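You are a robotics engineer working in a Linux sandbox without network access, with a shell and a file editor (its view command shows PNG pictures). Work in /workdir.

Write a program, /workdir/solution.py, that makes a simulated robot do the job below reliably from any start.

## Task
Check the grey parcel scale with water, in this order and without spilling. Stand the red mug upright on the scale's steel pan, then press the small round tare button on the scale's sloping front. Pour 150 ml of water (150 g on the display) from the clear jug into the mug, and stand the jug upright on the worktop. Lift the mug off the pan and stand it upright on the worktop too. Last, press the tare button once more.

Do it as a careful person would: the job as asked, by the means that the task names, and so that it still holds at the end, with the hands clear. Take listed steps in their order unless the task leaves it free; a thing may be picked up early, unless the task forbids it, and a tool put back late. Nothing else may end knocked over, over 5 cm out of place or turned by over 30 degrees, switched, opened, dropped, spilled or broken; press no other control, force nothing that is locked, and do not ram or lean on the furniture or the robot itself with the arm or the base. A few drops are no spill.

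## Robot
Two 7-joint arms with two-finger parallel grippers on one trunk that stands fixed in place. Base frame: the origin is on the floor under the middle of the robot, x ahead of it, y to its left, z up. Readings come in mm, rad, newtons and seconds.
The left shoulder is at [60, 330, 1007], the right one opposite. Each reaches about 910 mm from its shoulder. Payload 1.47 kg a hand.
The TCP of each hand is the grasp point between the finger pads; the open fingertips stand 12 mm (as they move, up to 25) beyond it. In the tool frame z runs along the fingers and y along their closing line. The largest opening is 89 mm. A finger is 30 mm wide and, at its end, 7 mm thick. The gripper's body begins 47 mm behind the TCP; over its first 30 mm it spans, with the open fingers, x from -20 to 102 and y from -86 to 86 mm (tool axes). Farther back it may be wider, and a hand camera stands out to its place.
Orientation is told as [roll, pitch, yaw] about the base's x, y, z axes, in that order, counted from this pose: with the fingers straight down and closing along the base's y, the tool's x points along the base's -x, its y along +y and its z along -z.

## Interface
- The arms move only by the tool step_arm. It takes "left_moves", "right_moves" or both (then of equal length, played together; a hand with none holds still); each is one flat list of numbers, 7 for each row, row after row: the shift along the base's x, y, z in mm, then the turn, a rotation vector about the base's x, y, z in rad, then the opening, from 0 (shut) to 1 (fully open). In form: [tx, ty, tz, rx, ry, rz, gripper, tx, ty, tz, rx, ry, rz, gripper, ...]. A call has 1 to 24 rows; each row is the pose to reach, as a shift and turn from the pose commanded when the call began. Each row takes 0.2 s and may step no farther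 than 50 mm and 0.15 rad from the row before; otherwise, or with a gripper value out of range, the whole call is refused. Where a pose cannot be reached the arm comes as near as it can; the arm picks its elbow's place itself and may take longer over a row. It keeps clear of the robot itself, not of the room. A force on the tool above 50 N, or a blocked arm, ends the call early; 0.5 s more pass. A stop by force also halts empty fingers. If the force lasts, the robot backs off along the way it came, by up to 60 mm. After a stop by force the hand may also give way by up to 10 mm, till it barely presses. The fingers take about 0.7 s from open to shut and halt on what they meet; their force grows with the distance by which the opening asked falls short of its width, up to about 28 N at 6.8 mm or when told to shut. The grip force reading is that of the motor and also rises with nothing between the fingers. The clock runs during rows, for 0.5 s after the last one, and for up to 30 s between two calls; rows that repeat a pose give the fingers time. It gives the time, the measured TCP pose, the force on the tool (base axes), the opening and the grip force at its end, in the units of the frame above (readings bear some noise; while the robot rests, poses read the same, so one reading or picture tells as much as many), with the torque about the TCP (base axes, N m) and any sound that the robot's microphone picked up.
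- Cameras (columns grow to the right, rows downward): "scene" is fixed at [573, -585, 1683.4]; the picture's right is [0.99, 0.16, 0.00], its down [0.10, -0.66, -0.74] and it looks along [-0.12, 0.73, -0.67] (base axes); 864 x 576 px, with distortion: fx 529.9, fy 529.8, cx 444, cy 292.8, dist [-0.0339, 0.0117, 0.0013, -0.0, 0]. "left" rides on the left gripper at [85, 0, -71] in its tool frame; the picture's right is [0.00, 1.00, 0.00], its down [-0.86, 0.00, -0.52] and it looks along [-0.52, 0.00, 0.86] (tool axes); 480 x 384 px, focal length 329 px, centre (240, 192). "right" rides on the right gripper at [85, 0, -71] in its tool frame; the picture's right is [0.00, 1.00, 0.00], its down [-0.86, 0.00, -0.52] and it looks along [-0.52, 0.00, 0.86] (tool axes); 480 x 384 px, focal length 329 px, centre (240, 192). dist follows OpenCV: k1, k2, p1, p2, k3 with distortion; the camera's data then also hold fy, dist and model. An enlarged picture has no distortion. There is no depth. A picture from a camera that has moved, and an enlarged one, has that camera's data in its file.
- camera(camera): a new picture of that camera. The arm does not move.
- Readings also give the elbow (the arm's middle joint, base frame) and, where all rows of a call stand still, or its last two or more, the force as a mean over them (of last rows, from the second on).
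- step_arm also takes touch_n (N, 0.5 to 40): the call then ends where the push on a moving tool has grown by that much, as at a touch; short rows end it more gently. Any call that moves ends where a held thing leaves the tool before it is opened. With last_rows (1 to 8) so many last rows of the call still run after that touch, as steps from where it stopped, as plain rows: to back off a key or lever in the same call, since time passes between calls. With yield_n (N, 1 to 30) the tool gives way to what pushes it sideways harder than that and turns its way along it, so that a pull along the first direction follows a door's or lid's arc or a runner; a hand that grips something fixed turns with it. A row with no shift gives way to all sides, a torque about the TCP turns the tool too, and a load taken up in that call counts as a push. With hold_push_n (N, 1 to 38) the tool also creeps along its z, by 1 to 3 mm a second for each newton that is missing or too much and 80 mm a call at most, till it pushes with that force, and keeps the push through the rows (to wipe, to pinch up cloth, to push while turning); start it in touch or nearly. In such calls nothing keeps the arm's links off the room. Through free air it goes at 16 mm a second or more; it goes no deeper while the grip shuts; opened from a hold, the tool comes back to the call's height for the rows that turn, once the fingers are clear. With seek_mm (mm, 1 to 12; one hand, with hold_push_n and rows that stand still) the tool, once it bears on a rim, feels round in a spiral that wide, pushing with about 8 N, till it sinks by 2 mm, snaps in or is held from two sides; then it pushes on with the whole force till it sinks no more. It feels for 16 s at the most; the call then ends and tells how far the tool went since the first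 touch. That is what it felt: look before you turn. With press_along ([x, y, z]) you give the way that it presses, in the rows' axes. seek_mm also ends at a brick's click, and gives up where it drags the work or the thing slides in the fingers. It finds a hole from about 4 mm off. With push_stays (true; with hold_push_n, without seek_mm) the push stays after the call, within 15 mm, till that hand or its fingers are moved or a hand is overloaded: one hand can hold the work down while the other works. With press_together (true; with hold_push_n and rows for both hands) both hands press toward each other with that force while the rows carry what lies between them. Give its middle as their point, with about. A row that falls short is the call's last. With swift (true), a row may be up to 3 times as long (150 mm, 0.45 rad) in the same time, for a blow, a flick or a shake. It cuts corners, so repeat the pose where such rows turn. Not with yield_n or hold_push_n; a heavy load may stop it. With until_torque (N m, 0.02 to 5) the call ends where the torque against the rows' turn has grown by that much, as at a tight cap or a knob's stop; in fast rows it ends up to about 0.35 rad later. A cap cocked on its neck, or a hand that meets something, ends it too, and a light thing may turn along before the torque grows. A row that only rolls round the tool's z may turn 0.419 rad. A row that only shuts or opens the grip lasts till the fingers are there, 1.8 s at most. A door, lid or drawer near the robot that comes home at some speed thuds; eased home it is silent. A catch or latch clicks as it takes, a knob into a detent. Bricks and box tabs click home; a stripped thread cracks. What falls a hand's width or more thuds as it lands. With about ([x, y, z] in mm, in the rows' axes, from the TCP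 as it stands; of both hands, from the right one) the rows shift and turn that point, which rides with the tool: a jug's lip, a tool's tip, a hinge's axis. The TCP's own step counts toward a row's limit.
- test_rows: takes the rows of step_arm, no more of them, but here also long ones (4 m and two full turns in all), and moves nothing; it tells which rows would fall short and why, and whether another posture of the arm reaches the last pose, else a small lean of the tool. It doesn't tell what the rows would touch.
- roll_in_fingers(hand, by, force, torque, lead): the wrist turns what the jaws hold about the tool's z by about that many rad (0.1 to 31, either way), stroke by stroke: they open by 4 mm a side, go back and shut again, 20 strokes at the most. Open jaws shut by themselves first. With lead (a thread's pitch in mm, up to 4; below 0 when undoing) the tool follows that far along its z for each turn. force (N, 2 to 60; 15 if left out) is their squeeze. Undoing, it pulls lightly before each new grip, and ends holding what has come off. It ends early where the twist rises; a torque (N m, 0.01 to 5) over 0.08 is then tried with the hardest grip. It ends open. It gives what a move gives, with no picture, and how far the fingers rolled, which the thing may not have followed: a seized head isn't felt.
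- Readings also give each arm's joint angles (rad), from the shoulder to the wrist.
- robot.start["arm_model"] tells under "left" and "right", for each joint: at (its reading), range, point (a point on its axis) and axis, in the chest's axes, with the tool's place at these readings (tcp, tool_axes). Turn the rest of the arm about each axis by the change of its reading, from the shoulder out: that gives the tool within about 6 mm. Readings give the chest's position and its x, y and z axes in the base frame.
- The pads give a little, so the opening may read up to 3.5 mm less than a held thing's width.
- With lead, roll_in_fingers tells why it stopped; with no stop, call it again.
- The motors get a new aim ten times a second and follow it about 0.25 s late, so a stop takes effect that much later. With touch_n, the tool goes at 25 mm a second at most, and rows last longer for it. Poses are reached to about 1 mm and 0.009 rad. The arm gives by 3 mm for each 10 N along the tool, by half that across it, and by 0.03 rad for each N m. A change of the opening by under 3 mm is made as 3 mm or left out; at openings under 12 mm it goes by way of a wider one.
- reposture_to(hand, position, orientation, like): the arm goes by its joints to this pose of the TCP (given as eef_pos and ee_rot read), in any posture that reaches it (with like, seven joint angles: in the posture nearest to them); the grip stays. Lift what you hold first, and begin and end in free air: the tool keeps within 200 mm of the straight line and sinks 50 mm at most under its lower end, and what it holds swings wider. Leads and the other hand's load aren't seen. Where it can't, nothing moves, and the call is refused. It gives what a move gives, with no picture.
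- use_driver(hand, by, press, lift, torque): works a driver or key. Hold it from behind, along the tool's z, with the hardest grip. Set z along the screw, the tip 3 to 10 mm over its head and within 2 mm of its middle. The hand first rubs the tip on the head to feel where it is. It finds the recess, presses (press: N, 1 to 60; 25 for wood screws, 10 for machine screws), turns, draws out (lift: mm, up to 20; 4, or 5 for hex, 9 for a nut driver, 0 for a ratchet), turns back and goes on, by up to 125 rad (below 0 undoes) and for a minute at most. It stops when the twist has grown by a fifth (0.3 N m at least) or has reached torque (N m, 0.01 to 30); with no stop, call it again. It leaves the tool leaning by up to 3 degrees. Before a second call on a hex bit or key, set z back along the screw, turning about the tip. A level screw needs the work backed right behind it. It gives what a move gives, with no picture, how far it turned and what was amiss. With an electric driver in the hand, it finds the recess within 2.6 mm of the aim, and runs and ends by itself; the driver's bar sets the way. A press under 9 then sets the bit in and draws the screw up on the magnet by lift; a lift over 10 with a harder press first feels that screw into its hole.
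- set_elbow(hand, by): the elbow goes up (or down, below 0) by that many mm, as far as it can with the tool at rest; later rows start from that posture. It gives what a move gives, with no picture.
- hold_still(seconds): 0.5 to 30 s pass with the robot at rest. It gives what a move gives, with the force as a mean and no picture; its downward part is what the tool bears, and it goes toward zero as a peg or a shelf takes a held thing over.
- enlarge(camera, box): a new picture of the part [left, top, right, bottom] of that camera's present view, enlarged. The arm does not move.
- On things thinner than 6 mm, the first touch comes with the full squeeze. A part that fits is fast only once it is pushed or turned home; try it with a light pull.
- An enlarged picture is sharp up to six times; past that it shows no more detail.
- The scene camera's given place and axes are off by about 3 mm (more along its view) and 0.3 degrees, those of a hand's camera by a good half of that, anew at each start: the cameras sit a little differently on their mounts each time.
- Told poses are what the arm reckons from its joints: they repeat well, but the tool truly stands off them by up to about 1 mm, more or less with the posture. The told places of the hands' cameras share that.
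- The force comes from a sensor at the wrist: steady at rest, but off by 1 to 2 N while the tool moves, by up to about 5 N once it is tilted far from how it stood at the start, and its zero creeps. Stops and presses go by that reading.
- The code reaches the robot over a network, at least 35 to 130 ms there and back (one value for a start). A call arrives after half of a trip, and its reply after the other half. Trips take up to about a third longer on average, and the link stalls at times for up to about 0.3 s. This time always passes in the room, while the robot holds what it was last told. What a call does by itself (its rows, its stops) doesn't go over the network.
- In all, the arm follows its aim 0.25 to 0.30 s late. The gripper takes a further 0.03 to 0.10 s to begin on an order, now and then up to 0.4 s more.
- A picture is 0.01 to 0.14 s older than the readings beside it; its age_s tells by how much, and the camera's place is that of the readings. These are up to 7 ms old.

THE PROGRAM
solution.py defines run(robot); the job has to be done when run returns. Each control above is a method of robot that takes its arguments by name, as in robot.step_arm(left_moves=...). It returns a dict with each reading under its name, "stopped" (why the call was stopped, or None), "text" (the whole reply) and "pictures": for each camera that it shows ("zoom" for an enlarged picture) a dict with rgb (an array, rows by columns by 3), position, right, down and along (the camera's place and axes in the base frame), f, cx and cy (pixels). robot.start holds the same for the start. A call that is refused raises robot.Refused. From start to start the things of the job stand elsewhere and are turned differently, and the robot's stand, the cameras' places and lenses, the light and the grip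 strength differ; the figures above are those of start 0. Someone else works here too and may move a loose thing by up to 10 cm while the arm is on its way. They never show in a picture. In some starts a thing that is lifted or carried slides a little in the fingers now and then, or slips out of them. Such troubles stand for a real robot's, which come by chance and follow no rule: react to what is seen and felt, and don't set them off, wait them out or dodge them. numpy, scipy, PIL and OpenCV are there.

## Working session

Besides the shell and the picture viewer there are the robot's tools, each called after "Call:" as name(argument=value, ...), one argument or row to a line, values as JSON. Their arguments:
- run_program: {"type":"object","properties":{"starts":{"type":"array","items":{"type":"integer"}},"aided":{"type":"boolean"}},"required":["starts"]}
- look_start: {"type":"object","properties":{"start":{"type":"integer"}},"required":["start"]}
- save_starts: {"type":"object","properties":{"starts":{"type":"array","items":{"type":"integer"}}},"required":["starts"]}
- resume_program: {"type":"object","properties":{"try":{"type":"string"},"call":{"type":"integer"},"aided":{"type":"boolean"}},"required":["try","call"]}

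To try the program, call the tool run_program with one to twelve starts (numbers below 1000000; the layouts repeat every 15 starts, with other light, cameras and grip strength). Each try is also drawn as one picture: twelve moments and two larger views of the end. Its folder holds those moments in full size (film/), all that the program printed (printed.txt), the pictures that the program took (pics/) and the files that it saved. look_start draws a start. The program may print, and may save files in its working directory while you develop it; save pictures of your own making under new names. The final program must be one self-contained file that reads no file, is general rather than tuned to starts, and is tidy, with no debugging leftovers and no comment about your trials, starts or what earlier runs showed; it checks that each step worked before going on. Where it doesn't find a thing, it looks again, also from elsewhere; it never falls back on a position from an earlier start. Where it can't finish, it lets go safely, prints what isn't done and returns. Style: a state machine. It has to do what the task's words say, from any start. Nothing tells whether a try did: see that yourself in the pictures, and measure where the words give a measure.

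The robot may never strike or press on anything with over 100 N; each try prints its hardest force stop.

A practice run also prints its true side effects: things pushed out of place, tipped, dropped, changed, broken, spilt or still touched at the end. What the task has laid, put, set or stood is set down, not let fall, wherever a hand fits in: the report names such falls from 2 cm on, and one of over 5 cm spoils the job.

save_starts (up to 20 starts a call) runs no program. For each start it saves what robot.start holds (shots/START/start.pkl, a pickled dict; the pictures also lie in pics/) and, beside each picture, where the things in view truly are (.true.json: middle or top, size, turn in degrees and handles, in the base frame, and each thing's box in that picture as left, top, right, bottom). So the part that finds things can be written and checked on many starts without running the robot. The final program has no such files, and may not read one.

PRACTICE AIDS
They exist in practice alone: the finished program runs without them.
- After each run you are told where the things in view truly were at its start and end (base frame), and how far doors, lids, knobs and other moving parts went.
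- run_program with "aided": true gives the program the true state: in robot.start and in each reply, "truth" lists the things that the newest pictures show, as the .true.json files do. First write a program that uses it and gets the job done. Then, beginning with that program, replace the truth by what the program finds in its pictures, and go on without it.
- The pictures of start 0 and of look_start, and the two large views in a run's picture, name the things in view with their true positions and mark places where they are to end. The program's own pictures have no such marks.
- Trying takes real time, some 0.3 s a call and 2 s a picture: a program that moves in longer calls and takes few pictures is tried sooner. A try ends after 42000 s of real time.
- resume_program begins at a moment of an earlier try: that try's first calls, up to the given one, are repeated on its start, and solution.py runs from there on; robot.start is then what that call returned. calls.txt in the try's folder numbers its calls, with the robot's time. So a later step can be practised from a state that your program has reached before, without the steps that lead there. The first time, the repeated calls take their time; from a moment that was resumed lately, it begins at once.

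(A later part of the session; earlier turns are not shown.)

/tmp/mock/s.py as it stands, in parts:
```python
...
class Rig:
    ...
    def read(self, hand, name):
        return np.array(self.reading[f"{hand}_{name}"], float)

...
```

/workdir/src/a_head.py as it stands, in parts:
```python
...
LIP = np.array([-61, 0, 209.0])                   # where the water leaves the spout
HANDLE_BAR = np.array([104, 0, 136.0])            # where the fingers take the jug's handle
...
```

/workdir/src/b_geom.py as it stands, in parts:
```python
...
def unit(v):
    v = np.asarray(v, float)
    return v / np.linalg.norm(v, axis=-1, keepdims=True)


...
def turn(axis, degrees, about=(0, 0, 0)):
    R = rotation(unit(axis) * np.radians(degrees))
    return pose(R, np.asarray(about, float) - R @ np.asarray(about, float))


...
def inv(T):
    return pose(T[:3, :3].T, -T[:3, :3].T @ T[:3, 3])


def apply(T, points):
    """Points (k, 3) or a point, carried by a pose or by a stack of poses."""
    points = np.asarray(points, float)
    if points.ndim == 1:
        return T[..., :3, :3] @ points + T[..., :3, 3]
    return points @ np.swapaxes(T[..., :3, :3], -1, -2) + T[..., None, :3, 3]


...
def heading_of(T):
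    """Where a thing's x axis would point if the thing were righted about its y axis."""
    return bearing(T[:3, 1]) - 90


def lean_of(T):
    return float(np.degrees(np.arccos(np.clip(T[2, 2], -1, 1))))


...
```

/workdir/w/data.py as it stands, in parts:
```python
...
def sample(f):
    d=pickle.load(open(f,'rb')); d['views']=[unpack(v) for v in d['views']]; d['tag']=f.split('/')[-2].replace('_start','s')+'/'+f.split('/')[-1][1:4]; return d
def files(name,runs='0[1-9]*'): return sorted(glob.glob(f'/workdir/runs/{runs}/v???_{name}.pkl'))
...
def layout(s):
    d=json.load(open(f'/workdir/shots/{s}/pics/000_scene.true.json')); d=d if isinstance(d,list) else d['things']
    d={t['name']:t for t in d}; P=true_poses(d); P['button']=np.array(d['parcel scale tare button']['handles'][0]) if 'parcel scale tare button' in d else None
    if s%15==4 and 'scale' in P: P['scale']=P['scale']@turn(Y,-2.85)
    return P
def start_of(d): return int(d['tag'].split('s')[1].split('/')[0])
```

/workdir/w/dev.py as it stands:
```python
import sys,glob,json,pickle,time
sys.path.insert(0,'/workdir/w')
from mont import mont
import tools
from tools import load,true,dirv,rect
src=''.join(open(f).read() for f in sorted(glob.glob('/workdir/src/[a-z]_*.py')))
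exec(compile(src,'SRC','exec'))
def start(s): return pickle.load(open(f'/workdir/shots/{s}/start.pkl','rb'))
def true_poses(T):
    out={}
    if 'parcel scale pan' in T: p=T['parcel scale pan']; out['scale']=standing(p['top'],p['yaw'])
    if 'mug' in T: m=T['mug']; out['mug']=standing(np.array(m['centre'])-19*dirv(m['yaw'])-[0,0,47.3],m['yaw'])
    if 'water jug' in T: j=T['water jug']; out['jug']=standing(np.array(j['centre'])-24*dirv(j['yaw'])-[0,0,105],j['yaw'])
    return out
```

View /workdir/w/a.png

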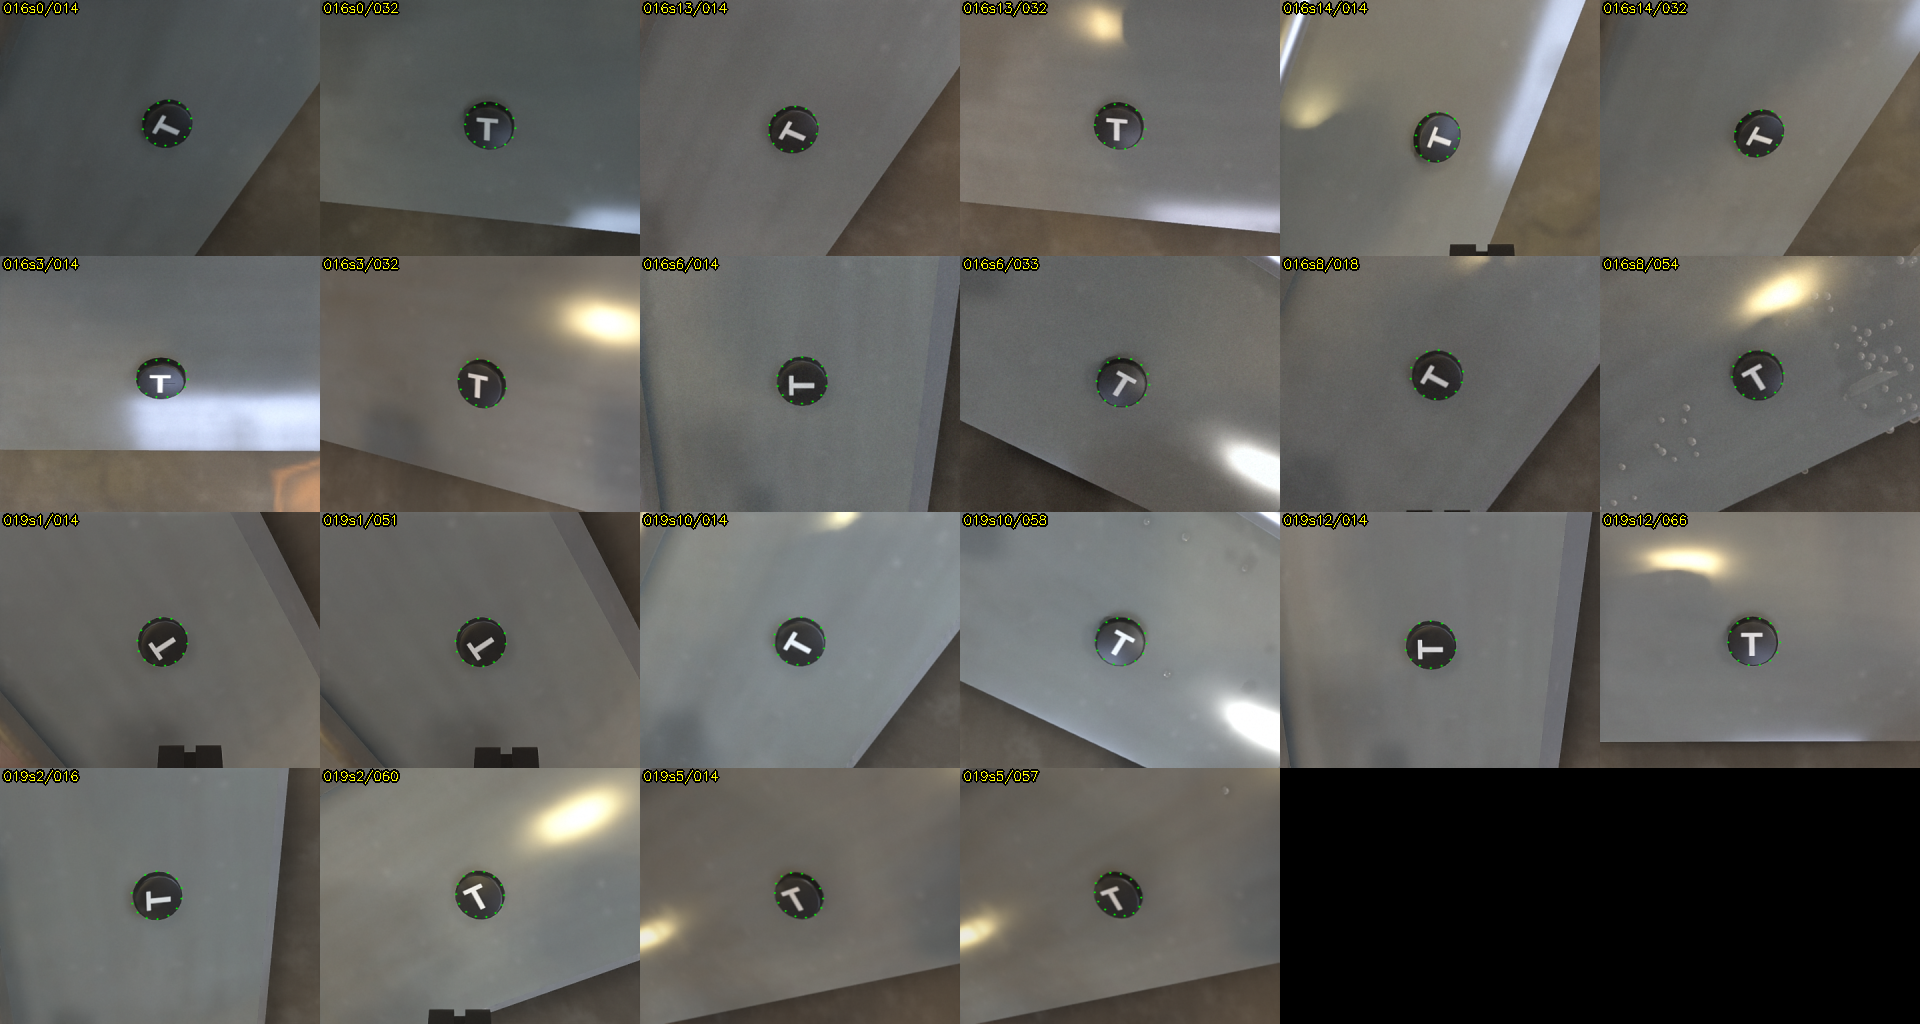

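View /workdir/w/b.png

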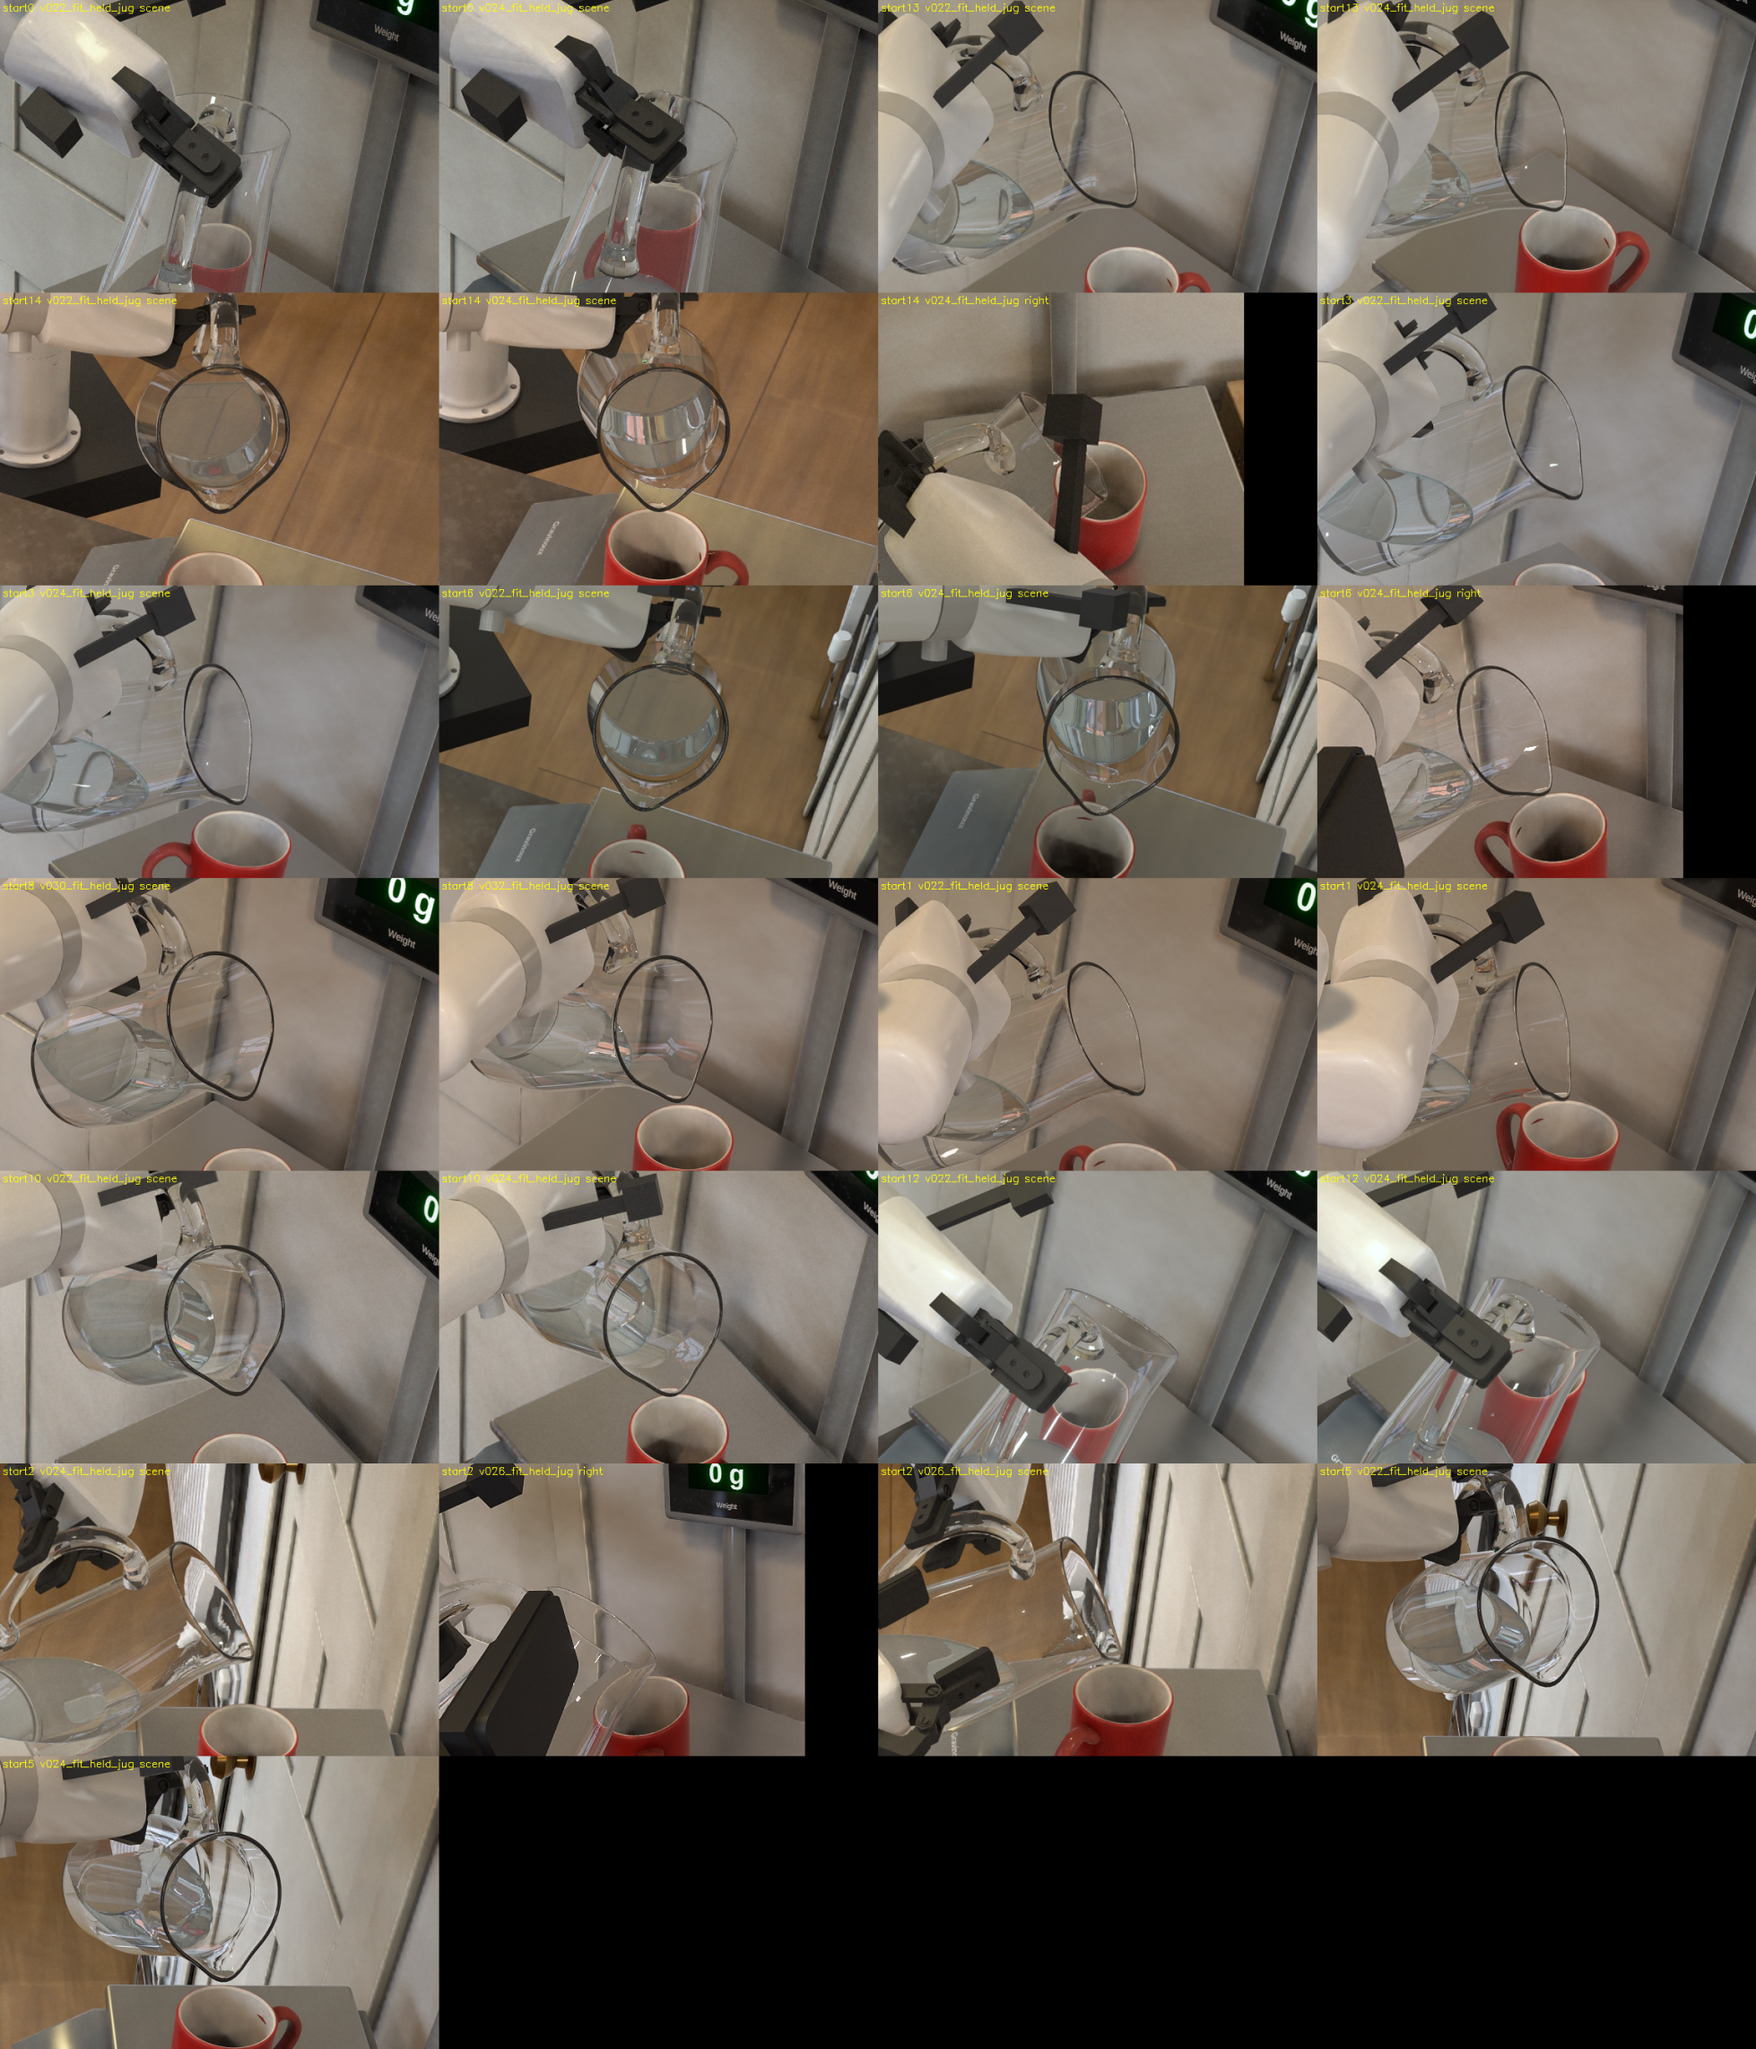

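```bash
cd /workdir && cat > /tmp/p.py <<'E'
exec(open('/workdir/w/data.py').read())
for f in files('fit_held_jug'):
    d=sample(f); nom,g=d['args']; T=d['truth']; D=inv(nom)@T; H=turn(Z,-heading_of(nom))[:3,:3]
    e=[unit(apply(inv(T),v.eye)-MOUTH)[2] for v in d['views']]
    print(d['tag'],'tilt %.0f'%lean_of(T),'rot',np.degrees(cv2.Rodrigues(D[:3,:3])[0].ravel()),'bar',apply(D,HANDLE_BAR)-HANDLE_BAR,'lip',H@(apply(T,LIP)-apply(nom,LIP)),'facing',np.round(e,2).tolist(),'head',round(heading_of(inv(layout(start_of(d))['scale'])@T)))
E
timeout 100 python3 /tmp/p.py; grep -h "true tilt" runs/019_start*/printed.txt | cut -c14-100 | awk 'NR%2==1' | head -50
```

```text
016s0/022 tilt 49 rot [-0.5 -3.1  3.8] bar [ 1.3  1.  -0.4] lip [ 5.4 -9.7 -8.1] facing [-0.39] head -52
016s0/024 tilt 61 rot [-2.8 -3.1  3.6] bar [0.7 1.  0.3] lip [ 5.8 -5.8 -7.4] facing [-0.54] head -56
016s13/022 tilt 51 rot [ 0.9 -5.1 -0.5] bar [ 0.3 -1.   0.7] lip [  6.3  -0.5 -13.9] facing [0.55] head -157
016s13/024 tilt 60 rot [-0.2 -4.3 -1. ] bar [ 1.  -1.6  0.5] lip [  7.8   1.5 -10.3] facing [0.53] head -158
016s14/022 tilt 51 rot [ 0.2 -5.1 -0.3] bar [0.9 0.9 1.1] lip [  6.5   1.5 -13.3] facing [0.99] head -158
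016s14/024 tilt 61 rot [-0.5 -5.4 -0.2] bar [0.7 0.6 1.4] lip [  8.8   1.8 -12.6] facing [0.97, 0.17] head -159
016s3/022 tilt 51 rot [ 2.5 -5.1  2.2] bar [ 0.7 -6.5 -1. ] lip [  8.  -15.8 -14.8] facing [0.49] head -151
016s3/024 tilt 60 rot [ 3.4 -4.1  2. ] bar [ 0.5 -6.8 -1.7] lip [  9.1 -16.6 -11.4] facing [0.49] head -154
016s6/022 tilt 50 rot [-1.8 -4.  -3.8] bar [ 1.8 -0.4  0.1] lip [  6.8  12.8 -10. ] facing [0.99] head -172
016s6/024 tilt 60 rot [-0.6 -3.5 -3.6] bar [ 2.  -1.  -0.6] lip [ 8.   9.9 -8. ] facing [0.94, 0.63] head -167
016s8/030 tilt 49 rot [-0.3 -3.2 -3.6] bar [ 1.3 -0.5 -0.4] lip [ 5.5 10.4 -8.3] facing [0.81] head -189
016s8/032 tilt 61 rot [ 1.2 -3.  -3.2] bar [ 1.4 -0.8 -1.1] lip [ 7.1  6.8 -7.2] facing [0.75] head -185
019s1/022 tilt 51 rot [-0.7 -5.  -0.2] bar [ 0.8 -0.6  0. ] lip [  7.1   0.9 -13.8] facing [0.45] head -152
019s1/024 tilt 61 rot [-0.7 -4.6 -0.5] bar [ 0.5 -0.2  0. ] lip [  8.6   2.  -11.4] facing [0.39] head -152
019s10/022 tilt 49 rot [ 2.1 -3.  -2.7] bar [ 1.3 -0.8 -0.8] lip [ 5.3  4.4 -8.2] facing [0.89] head -187
019s10/024 tilt 60 rot [ 1.  -2.5 -2.6] bar [ 1.8  0.  -0.9] lip [ 6.3  6.  -5.6] facing [0.87] head -188
019s12/022 tilt 51 rot [-3.  -5.2 -3.8] bar [ 1.8  5.5 -1. ] lip [  9.3  19.9 -14.3] facing [-0.16] head -75
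019s12/024 tilt 60 rot [-3.1 -4.5 -3.8] bar [ 1.6  5.6 -1.9] lip [ 10.9  19.8 -12.1] facing [-0.3] head -71
019s2/024 tilt 51 rot [-1.8 -5.4 -0.4] bar [1.4 1.3 0.6] lip [  7.7   4.6 -14.2] facing [0.35] head -97
019s2/026 tilt 60 rot [-1.1 -4.3 -0.4] bar [1.1 0.5 0.1] lip [  8.1   3.1 -10.3] facing [-0.24, 0.25] head -95
019s5/022 tilt 51 rot [-0.2 -4.9  0. ] bar [ 1.  -0.3  0.1] lip [  7.   -0.1 -13.3] facing [0.9] head -163
019s5/024 tilt 61 rot [-0.3 -5.2 -0.1] bar [ 0.8 -0.3  0.2] lip [  9.6   0.5 -12.6] facing [0.89] head -163
    true tilt 73.9 lip off (jug heading axes) [ 8.8  1.9 21.3] water 354
    true tilt 83.0 lip off (jug heading axes) [ 9.3 -0.3 21. ] water 354
    true tilt 73.0 lip off (jug heading axes) [ 7.8  0.8 22.2] water 394
    true tilt 81.0 lip off (jug heading axes) [  6.8 -11.   23.8] water 394
    true tilt 81.2 lip off (jug heading axes) [  7.  -12.4  23.4] water 394
    true tilt 74.0 lip off (jug heading axes) [ 8.4  2.  21.5] water 343
    true tilt 80.7 lip off (jug heading axes) [ 7.6 -2.  23.1] water 343
    true tilt 77.8 lip off (jug heading axes) [ 2.9 10.9 27.8] water 343
    true tilt 80.8 lip off (jug heading axes) [ 3.1 10.9 27. ] water 343
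    true tilt 78.9 lip off (jug heading axes) [ 8.5  1.7 22.2] water 354
    true tilt 69.8 lip off (jug heading axes) [10.7 -2.8 20.6] water 354
    true tilt 69.3 lip off (jug heading axes) [ 9.3 -2.6 21.2] water 354
    true tilt 78.0 lip off (jug heading axes) [ 8.7  1.3 20.5] water 374
    true tilt 78.8 lip off (jug heading axes) [ 6.8 -0.2 22.3] water 374
```

```bash
cd /workdir && for s in 1 2 5 10 12; do echo "--- $s"; sed -n '/== stand_jug/,/== take_mug/p' runs/019_start$s/printed.txt | cut -c1-170; done; cat w/e7.py | head -60; cat w/mock.py
```

```text
--- 1
[ 154.2| 968] == stand_jug
[ 191.8|1052]    lower -2.0 over rest, F [2.  0.8 0.5] cpu 0
[ 191.8|1052]    release F [2.  0.8 0.5] unladen -0.9 dz -2.0
[ 199.1|1066]   v44 find_jug ['scene'] [423.1   3.2 910. ] 38 0.0s
[ 199.1|1066] == take_mug
--- 2
[ 168.2|1262] == stand_jug
[ 198.7|1327]    lower -8.0 over rest, F [-2.   0.3  3.7] cpu 0
[ 198.7|1327]    release F [-2.   0.3  3.7] unladen -0.0 dz -8.0
[ 215.9|1353]    look_from left cpu 1
[ 215.9|1354]   v53 find_jug ['left'] [505.7 102.8 910. ] -161 0.0s
[ 215.9|1354] == take_mug
--- 5
[ 145.1|1264] == stand_jug
[ 173.8|1325]    lower -8.0 over rest, F [-1.5  2.3  1.7] cpu 0
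[ 173.8|1325]    release F [-1.5  2.3  1.7] unladen 0.1 dz -8.0
[ 180.6|1336]   v50 find_jug ['scene'] [565.6 182.6 910. ] -249 0.0s
[ 180.6|1336] == take_mug
--- 10
[ 153.8|1231] == stand_jug
[ 185.2|1312]    lower -8.0 over rest, F [-0.8 -1.2  3.3] cpu 0
[ 185.2|1312]    release F [-0.8 -1.2  3.3] unladen -1.6 dz -8.0
[ 186.2|1316]   stop: stopped in row 1 (left hand): touch
[ 187.7|1318]   stop: stopped in row 1 (left hand): touch
[ 189.3|1321]   stop: stopped in row 1 (left hand): touch
[ 191.0|1324]   stop: stopped in row 1 (left hand): touch
[ 192.7|1327]   stop: stopped in row 1 (left hand): touch
[ 194.3|1330]   stop: stopped in row 1 (left hand): touch
[ 197.9|1335]   v51 find_jug ['scene'] [379.3 -16.8 910. ] -262 0.0s
[ 197.9|1335] == take_mug
--- 12
[ 162.5|1499] == stand_jug
[ 189.6|1551]    lower -2.0 over rest, F [-2.3  0.8  4.2] cpu 0
[ 189.6|1551]    release F [-2.3  0.8  4.2] unladen -1.9 dz -2.0
standing the jug on the worktop: the left arm stopped: out of reach
getting the hand clear: the left arm stopped: out of reach
[ 199.9|1584] == take_mug


def run(robot):
    sp=resumed(robot,11); job=Job(sp); JOB[0]=job; rig=job.rig; h='left'
    print(robot.start['text'][:900])
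    for k in range(4):
        v=job.eyes.picture('scene',rig.tool(h)[:3,3],200); cv2.imwrite(f'x_{k}.png',v.rgb[:,:,::-1])
        print(k,rig.reading['time'],rig.tool(h)[:3,3],rig.width(h),rig.read(h,'finger_force'),rig.read(h,'contact_force'),TRUTH.get('mug'))
        if k==0: cv2.imwrite(f'x_hand.png',job.eyes.picture(h).rgb[:,:,::-1])
        rig.wait(0.5)
# kinematic stand-in for the robot: checks that a build runs to its end before it goes to the simulator
import sys,pickle,json,numpy as np,time,types
sys.path.insert(0,'/workdir/w'); from tools import true,dirv
ns={}; exec(compile(open(sys.argv[2] if len(sys.argv)>2 else '/workdir/solution.py').read(),'solution.py','exec'),ns); N=types.SimpleNamespace(**ns)
ns['pickle']=types.SimpleNamespace(dump=lambda *a:0); ns['pack']=lambda v:0; ns['open']=lambda *a:0
ns['USE_TRUTH']={'find_mug','find_jug','find_scale','find_button','fit_held_jug'}
s=int(sys.argv[1]); st=pickle.load(open(f'/workdir/shots/{s}/start.pkl','rb')); T=true(s)
Rot=N.Rotation; FD=N.FINGERS_DOWN
class Mock:
    class Refused(Exception): pass
    def __init__(m):
        m.start=st; m.r=dict(st,stopped=None,text=''); m.arms={h:N.Arm(st,h) for h in N.HANDS}; m.held=None; m.tare=0; m.water=0; m.onset=75; m.gap=(999,0)
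        p=T['parcel scale pan']; m.S=N.standing([*p['top'][:2],1015],p['yaw'])
        m.P={n:N.standing(np.array(T[k]['centre'])-o*dirv(T[k]['yaw'])-[0,0,z],T[k]['yaw']) for n,k,o,z in(('mug','mug',19,47.3),('jug','water jug',24,105))}
        st['truth']=m.truth()
    def truth(m):
        d=lambda k,P,c,h:dict(name=k,centre=N.apply(P,c),yaw=N.bearing(P[:3,0]),tilt=N.lean_of(P),handles=[N.apply(P,h)])
        return [d('mug',m.P['mug'],[19,0,47.3],[54,0,55]),d('water jug',m.P['jug'],[24,0,105],[104.5,0,134]),dict(name='parcel scale pan',top=m.S[:3,3],yaw=N.heading_of(m.S)),dict(name='parcel scale tare button',handles=[N.apply(m.S,N.BUTTON)])]
    def gross(m): return (300+m.water)*(abs(m.P['mug'][2,3]-1015)<8)
    def set(m,h,q,dt):
        P=m.arms[h].forward(q)[0][0]; m.r['time']+=dt
        m.r[h+'_joint angles']=list(np.ravel(q)); m.r[h+'_eef_pos']=list(P[:3,3]); m.r[h+'_ee_rot']=list(Rot.from_matrix(P[:3,:3]@FD).as_euler('xyz')); F=0
        if m.held and m.held[0]==h:
            n=m.held[1]; m.P[n]=P@m.held[2]; l=N.apply(N.inv(m.S),m.P[n][:3,3]); ground=1015 if abs(l[0])<150 and abs(l[1])<112 else 910
            F=-{'mug':3,'jug':12}[n]+3*max(0,ground-N.apply(m.P[n],N.circle(45,0,12))[:,2].min())
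        elif m.r[h+'_gripper_width']<1:
            d=N.apply(N.inv(m.S),N.apply(P,[0,0,25]))-N.BUTTON
            if np.linalg.norm(d)<25: F=max(0,-3*(d@N.SLOPE))
        m.r[h+'_contact_force']=[0,0,F]; m.flow(dt); return P,F
    def flow(m,dt):
        for _ in range(10): m.water+=dt/10*2.2*max(0,N.lean_of(m.P['jug'])-m.onset-m.water/30)**1.8
    def fresh(m): m.r=dict(m.r,stopped=None,text='')
    def reposture_to(m,hand,position,orientation,like): m.fresh(); m.set(hand,np.array(like),2); return m.r
    def hold_still(m,seconds): m.fresh(); m.r['time']+=seconds+.5; m.flow(seconds+.5); return m.r
    def camera(m,camera):
        p=dict(st['pictures'][camera]); m.flow(.1)
        if camera!='scene': C=m.arms[camera].forward(np.array(m.r[camera+'_joint angles']))[0][0]@N.CAMERA_MOUNT; p.update(position=C[:3,3],right=C[:3,0],down=C[:3,1],along=C[:3,2])
        return dict(stopped=None,text='',pictures={camera:p,'zoom':p},truth=m.truth())
    def enlarge(m,camera,box): return m.camera(camera)
    def step_arm(m,touch_n=50,**k):
        m.fresh()
        for h in N.HANDS:
            if h+'_moves' in k:
                q=np.array([m.r[h+'_joint angles']]); P0=m.arms[h].forward(q)[0][0]; rows=np.reshape(k[h+'_moves'],(-1,7)); assert len(rows)<=24; F0=m.r[h+'_contact_force'][2]
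                d=np.diff(np.vstack([np.zeros(7),rows]),axis=0); assert np.linalg.norm(d[:,:3],axis=1).max()<=50 and np.linalg.norm(d[:,3:6],axis=1).max()<=.155,d
                for r in rows:
                    q,miss=m.arms[h].solve(N.pose(N.rotation(r[3:6])@P0[:3,:3],P0[:3,3]+r[:3]),q,6); P,F=m.set(h,q,.2)
                    if miss[0]>3: m.r['text']='out of reach'; break
                    if F-F0>touch_n:
                        m.r['stopped']='touch'
                        if not m.held: m.tare=m.gross(); m.r['text']='heard: click'
                        break
                m.r['time']+=.5; m.flow(.5)
                if r[6]>0: m.r[h+'_gripper_width']=89*r[6]; m.held=None if m.held and m.held[0]==h else m.held
                elif not m.held:
                    w=0
                    for n,c,rad,wd in(('mug',[0,0,80],48,78),('jug',N.HANDLE_BAR,10,17)):
                        dd=np.linalg.norm(N.apply(m.P[n],c)-P[:3,3])
                        if dd<rad: m.held=(h,n,N.inv(P)@m.P[n]); w=4 if n=='mug' and dd>25 else wd
                    m.r[h+'_gripper_width']=w
        return m.r
M=Mock(); ns['_read']=lambda v,S:int(5*round((M.gross()-M.tare)/5))
t=time.time(); ns['run'](M); print('mock ended after %.0f s, robot time %.0f'%(time.time()-t,M.r['time']))
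```

```bash
cd /workdir && for s in 1 2 5 10 12; do echo "--- $s $(grep -h 'true tilt' runs/019_start$s/printed.txt | head -1 | sed 's/.*water/water/')"; sed -n '/== pour/,/== stand_jug/p' runs/019_start$s/printed.txt | grep display | awk '{gsub(/[\[\|]/," "); printf "%s:%s@%s ", $1,$(NF-4),$(NF-2)}'; echo; done; ls runs/019_start10; grep -n "step_arm" runs/019_start10/calls.txt | sed -n '60,64p' | cut -c1-200
```

```text
--- 1 water 354
134.1:0@61.00 135.8:0@70.15 136.7:0@71.65 137.6:0@73.19 138.5:0@74.21 139.5:0@75.40 140.4:0@76.67 141.3:0@77.90 142.2:15@78.90 143.2:30@80.22 144.1:50@81.16 145.0:70@82.27 145.9:90@82.95 147.0:110@83.25 147.9:125@83.68 148.8:135@83.80 149.7:145@83.80 152.5:150@69.72 154.2:150@55.60 
--- 2 water 354
136.0:0@59.82 137.8:0@70.32 139.0:0@71.68 139.9:0@72.69 141.0:0@74.06 142.1:0@75.07 143.0:0@76.42 144.0:0@77.43 144.9:15@78.69 146.0:30@79.99 147.0:45@80.82 148.7:85@82.03 149.7:105@82.83 150.9:120@82.83 151.8:130@83.12 152.8:140@83.25 155.6:140@69.16 157.5:140@80.96 158.4:140@81.39 159.4:140@81.69 160.3:140@82.11 161.4:145@82.55 162.3:145@82.84 163.4:150@83.25 166.3:155@69.20 168.2:155@55.47 
--- 5 water 374
114.2:0@61.10 115.6:0@69.66 116.5:0@70.97 117.4:0@72.17 118.5:0@73.65 119.5:0@74.69 120.4:0@75.76 121.3:10@77.05 123.0:45@78.58 124.0:55@79.44 125.7:90@80.21 126.7:105@81.08 127.6:125@81.30 128.7:135@81.30 131.6:140@67.34 133.3:140@78.93 134.2:140@79.69 135.2:140@80.04 136.1:140@80.04 137.0:140@80.37 137.9:145@80.78 139.0:145@81.33 139.9:150@81.66 143.2:155@67.66 145.1:155@55.59 
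--- 10 water 394
124.3:0@59.82 125.9:0@68.90 126.8:0@70.26 127.7:0@71.46 128.7:0@72.77 129.7:0@73.89 130.6:0@75.16 131.5:0@76.13 132.4:15@77.66 133.6:30@78.83 134.5:45@79.68 135.4:60@80.65 136.3:85@81.75 137.4:105@82.34 138.3:125@82.55 139.3:135@82.55 141.9:140@68.57 143.7:140@80.56 144.6:140@81.15 145.5:140@81.36 146.4:140@81.76 147.4:145@81.76 148.4:145@82.16 149.3:150@82.46 152.1:155@68.72 153.8:155@55.40 
--- 12 water 343
121.6:0@59.96 123.5:0@70.47 124.5:0@71.76 125.5:0@72.83 126.5:0@74.05 127.6:0@75.15 129.4:20@76.52 130.3:30@77.67 131.5:55@78.84 133.4:90@79.89 134.4:105@80.49 135.3:120@80.88 136.3:135@80.99 139.4:135@67.05 141.2:135@78.65 142.1:135@79.14 143.1:135@79.63 144.2:135@80.15 145.2:135@80.38 146.1:135@80.75 147.1:135@81.25 148.2:135@81.42 149.2:135@81.86 150.3:135@82.25 151.3:135@82.40 152.5:140@82.95 153.5:140@83.37 154.5:140@83.32 155.4:145@83.86 156.5:150@84.18 159.5:150@70.21 162.5:155@55.03 
calls.txt
film
film.png
pics
pour_04.png
pour_08.png
pour_12.png
pour_16.png
pour_20.png
pour_24.png
printed.txt
solution.py
v001_find_mug.pkl
v002_find_scale.pkl
v003_find_jug.pkl
v004_find_mug.pkl
v005_find_mug.pkl
v006_find_scale.pkl
v007_find_jug.pkl
v008_find_mug.pkl
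v009_find_mug.pkl
v010_find_mug.pkl
v011_find_mug.pkl
v012_find_mug.pkl
v013_find_scale.pkl
v014_find_button.pkl
v015_read_display.pkl
v016_find_mug.pkl
v017_find_jug.pkl
v018_find_jug.pkl
v019_find_jug.pkl
v020_find_jug.pkl
v021_find_mug.pkl
v022_fit_held_jug.pkl
v023_read_display.pkl
v024_fit_held_jug.pkl
v025_read_display.pkl
v026_read_display.pkl
v027_read_display.pkl
v028_read_display.pkl
v029_read_display.pkl
v030_read_display.pkl
v031_read_display.pkl
v032_read_display.pkl
v033_read_display.pkl
v034_read_display.pkl
v035_read_display.pkl
v036_read_display.pkl
v037_read_display.pkl
v038_read_display.pkl
v039_read_display.pkl
v040_read_display.pkl
v041_read_display.pkl
v042_read_display.pkl
v043_read_display.pkl
v044_read_display.pkl
v045_read_display.pkl
v046_read_display.pkl
v047_read_display.pkl
v048_read_display.pkl
v049_read_display.pkl
v050_read_display.pkl
v051_find_jug.pkl
v052_find_mug.pkl
v053_find_mug.pkl
v054_find_mug.pkl
v055_find_mug.pkl
v056_find_mug.pkl
v057_find_scale.pkl
v058_find_button.pkl
v059_read_display.pkl
v060_find_jug.pkl
v061_find_mug.pkl
102:102 134.5 s step_arm
104:104 135.4 s step_arm
106:106 136.3 s step_arm
109:109 137.4 s step_arm
111:111 138.3 s step_arm
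```

```bash
cd /workdir && wc -l src/*.py w/*.py | tail -60 && cat src/a_head.py src/b_geom.py
```

```text
    38 src/a_head.py
   101 src/b_geom.py
   294 src/c_arm.py
   201 src/d_ways.py
   125 src/e_rig.py
    76 src/f_view.py
    56 src/g_display.py
    88 src/h_fit.py
    30 src/i_jug.py
    73 src/j_mug.py
    60 src/j_scale.py
    70 src/k_eyes.py
   501 src/m_job.py
     3 w/cfg.py
    29 w/data.py
    14 w/dev.py
    10 w/e2.py
    17 w/e3.py
    23 w/e4.py
    38 w/e5.py
    31 w/e6.py
    10 w/e7.py
     4 w/ed.py
    74 w/explore.py
    63 w/explore2.py
    15 w/guard.py
    17 w/lib0.py
    81 w/lib1.py
    63 w/mock.py
    12 w/mont.py
     6 w/resume_head.py
   103 w/shadow.py
    11 w/t_balls.py
    11 w/t_fb.py
    13 w/t_fj.py
    24 w/t_fm.py
    17 w/t_fs.py
     5 w/t_hang.py
    22 w/t_jug.py
    14 w/t_mug.py
    22 w/t_ocr.py
    15 w/t_ocr2.py
    22 w/t_plan.py
    16 w/t_press.py
    16 w/t_relay.py
    31 w/tools.py
    10 w/vs.py
  2575 total
"""Check a parcel scale with 150 g of water, using two arms.

Lengths are in mm and poses are 4x4 matrices in the robot's base frame. The frames of the things:
  scale  origin in the middle of the pan's top, x to its right, y to its back, z up
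  mug    origin in the middle of its foot, x toward the handle, z up
  jug    origin in the middle of its foot, x toward the handle (the spout is at -x), z up
"""
import collections
import itertools
import re

import cv2
import numpy as np
from scipy.spatial.transform import Rotation

TARGET_GRAMS = 150

# The things' own measures.
PAN_HEIGHT = 105                                  # of the pan's top over the worktop
PAN_CORNERS = np.array([[x, y, -3.0] for x, y in ((-159, -114), (159, -114), (159, 116), (-159, 116))])
BUTTON = np.array([60, -164.5, -39.0])            # middle of the tare button's face
SLOPE = np.array([0, -0.51, 0.86])                # normal of the scale's sloping front
WINDOW = np.array([0, 125, 277.0])                # middle of the display's window
MUG_HEIGHT, MUG_RADIUS = 95, 39
MUG_MIDDLE = np.array([0, 0, MUG_HEIGHT / 2])
JUG_HEIGHT, JUG_RADIUS, JUG_FOOT_RADIUS = 209, 49, 50
LIP = np.array([-61, 0, 209.0])                   # where the water leaves the spout
HANDLE_BAR = np.array([104, 0, 136.0])            # where the fingers take the jug's handle


class Trouble(Exception):
    """A step did not work; the state machine decides how to go on."""


class NoWay(Trouble):
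    """An arm can't get where it should; nothing has been touched."""


# ---------------------------------------------------------------- geometry

X, Y, Z = np.eye(3)
FINGERS_DOWN = np.diag([-1.0, 1.0, -1.0])
HANDS = ("left", "right")
CAMERAS = ("scene", *HANDS)


def other(hand):
    return HANDS[hand == "left"]


def unit(v):
    v = np.asarray(v, float)
    return v / np.linalg.norm(v, axis=-1, keepdims=True)


def pose(R=np.eye(3), p=(0, 0, 0)):
    T = np.eye(4)
    T[:3, :3], T[:3, 3] = R, p
    return T


def shift(*p):
    return pose(p=np.ravel(p))


def rotation(vector):
    return cv2.Rodrigues(np.asarray(vector, float))[0]


def turn(axis, degrees, about=(0, 0, 0)):
    R = rotation(unit(axis) * np.radians(degrees))
    return pose(R, np.asarray(about, float) - R @ np.asarray(about, float))


def standing(p, heading):
    """The pose of an upright thing."""
    return shift(p) @ turn(Z, heading)


def facing(z, x, p):
    """The pose at p whose z axis is z and whose x axis is as near to x as can be."""
    z = unit(z)
    x = unit(x - z * np.dot(x, z))
    return pose(np.column_stack([x, np.cross(z, x), z]), p)


def inv(T):
    return pose(T[:3, :3].T, -T[:3, :3].T @ T[:3, 3])


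def apply(T, points):
    """Points (k, 3) or a point, carried by a pose or by a stack of poses."""
    points = np.asarray(points, float)
    if points.ndim == 1:
        return T[..., :3, :3] @ points + T[..., :3, 3]
    return points @ np.swapaxes(T[..., :3, :3], -1, -2) + T[..., None, :3, 3]


def bearing(v):
    return float(np.degrees(np.arctan2(v[1], v[0])))


def heading_of(T):
    """Where a thing's x axis would point if the thing were righted about its y axis."""
    return bearing(T[:3, 1]) - 90


def lean_of(T):
    return float(np.degrees(np.arccos(np.clip(T[2, 2], -1, 1))))


def is_lying(T):
    return lean_of(T) > 45


def wrap(degrees):
    return (degrees + 180) % 360 - 180


def step_between(A, B):
    """Shift and rotation vector from pose A to pose B."""
    return B[:3, 3] - A[:3, 3], cv2.Rodrigues(B[:3, :3] @ A[:3, :3].T)[0].ravel()


def line(A, B, n):
    """n poses on the straight way from A (left out) to B."""
    d, w = step_between(A, B)
    return [pose(rotation(w * k / n) @ A[:3, :3], A[:3, 3] + d * k / n) for k in range(1, n + 1)]


def arc(radius, height, degrees):
    a = np.radians(degrees)
    return np.column_stack([radius * np.cos(a), radius * np.sin(a), np.full(len(a), height)])


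def circle(radius, height, n):
    return arc(radius, height, np.arange(n) * 360 / n)
```

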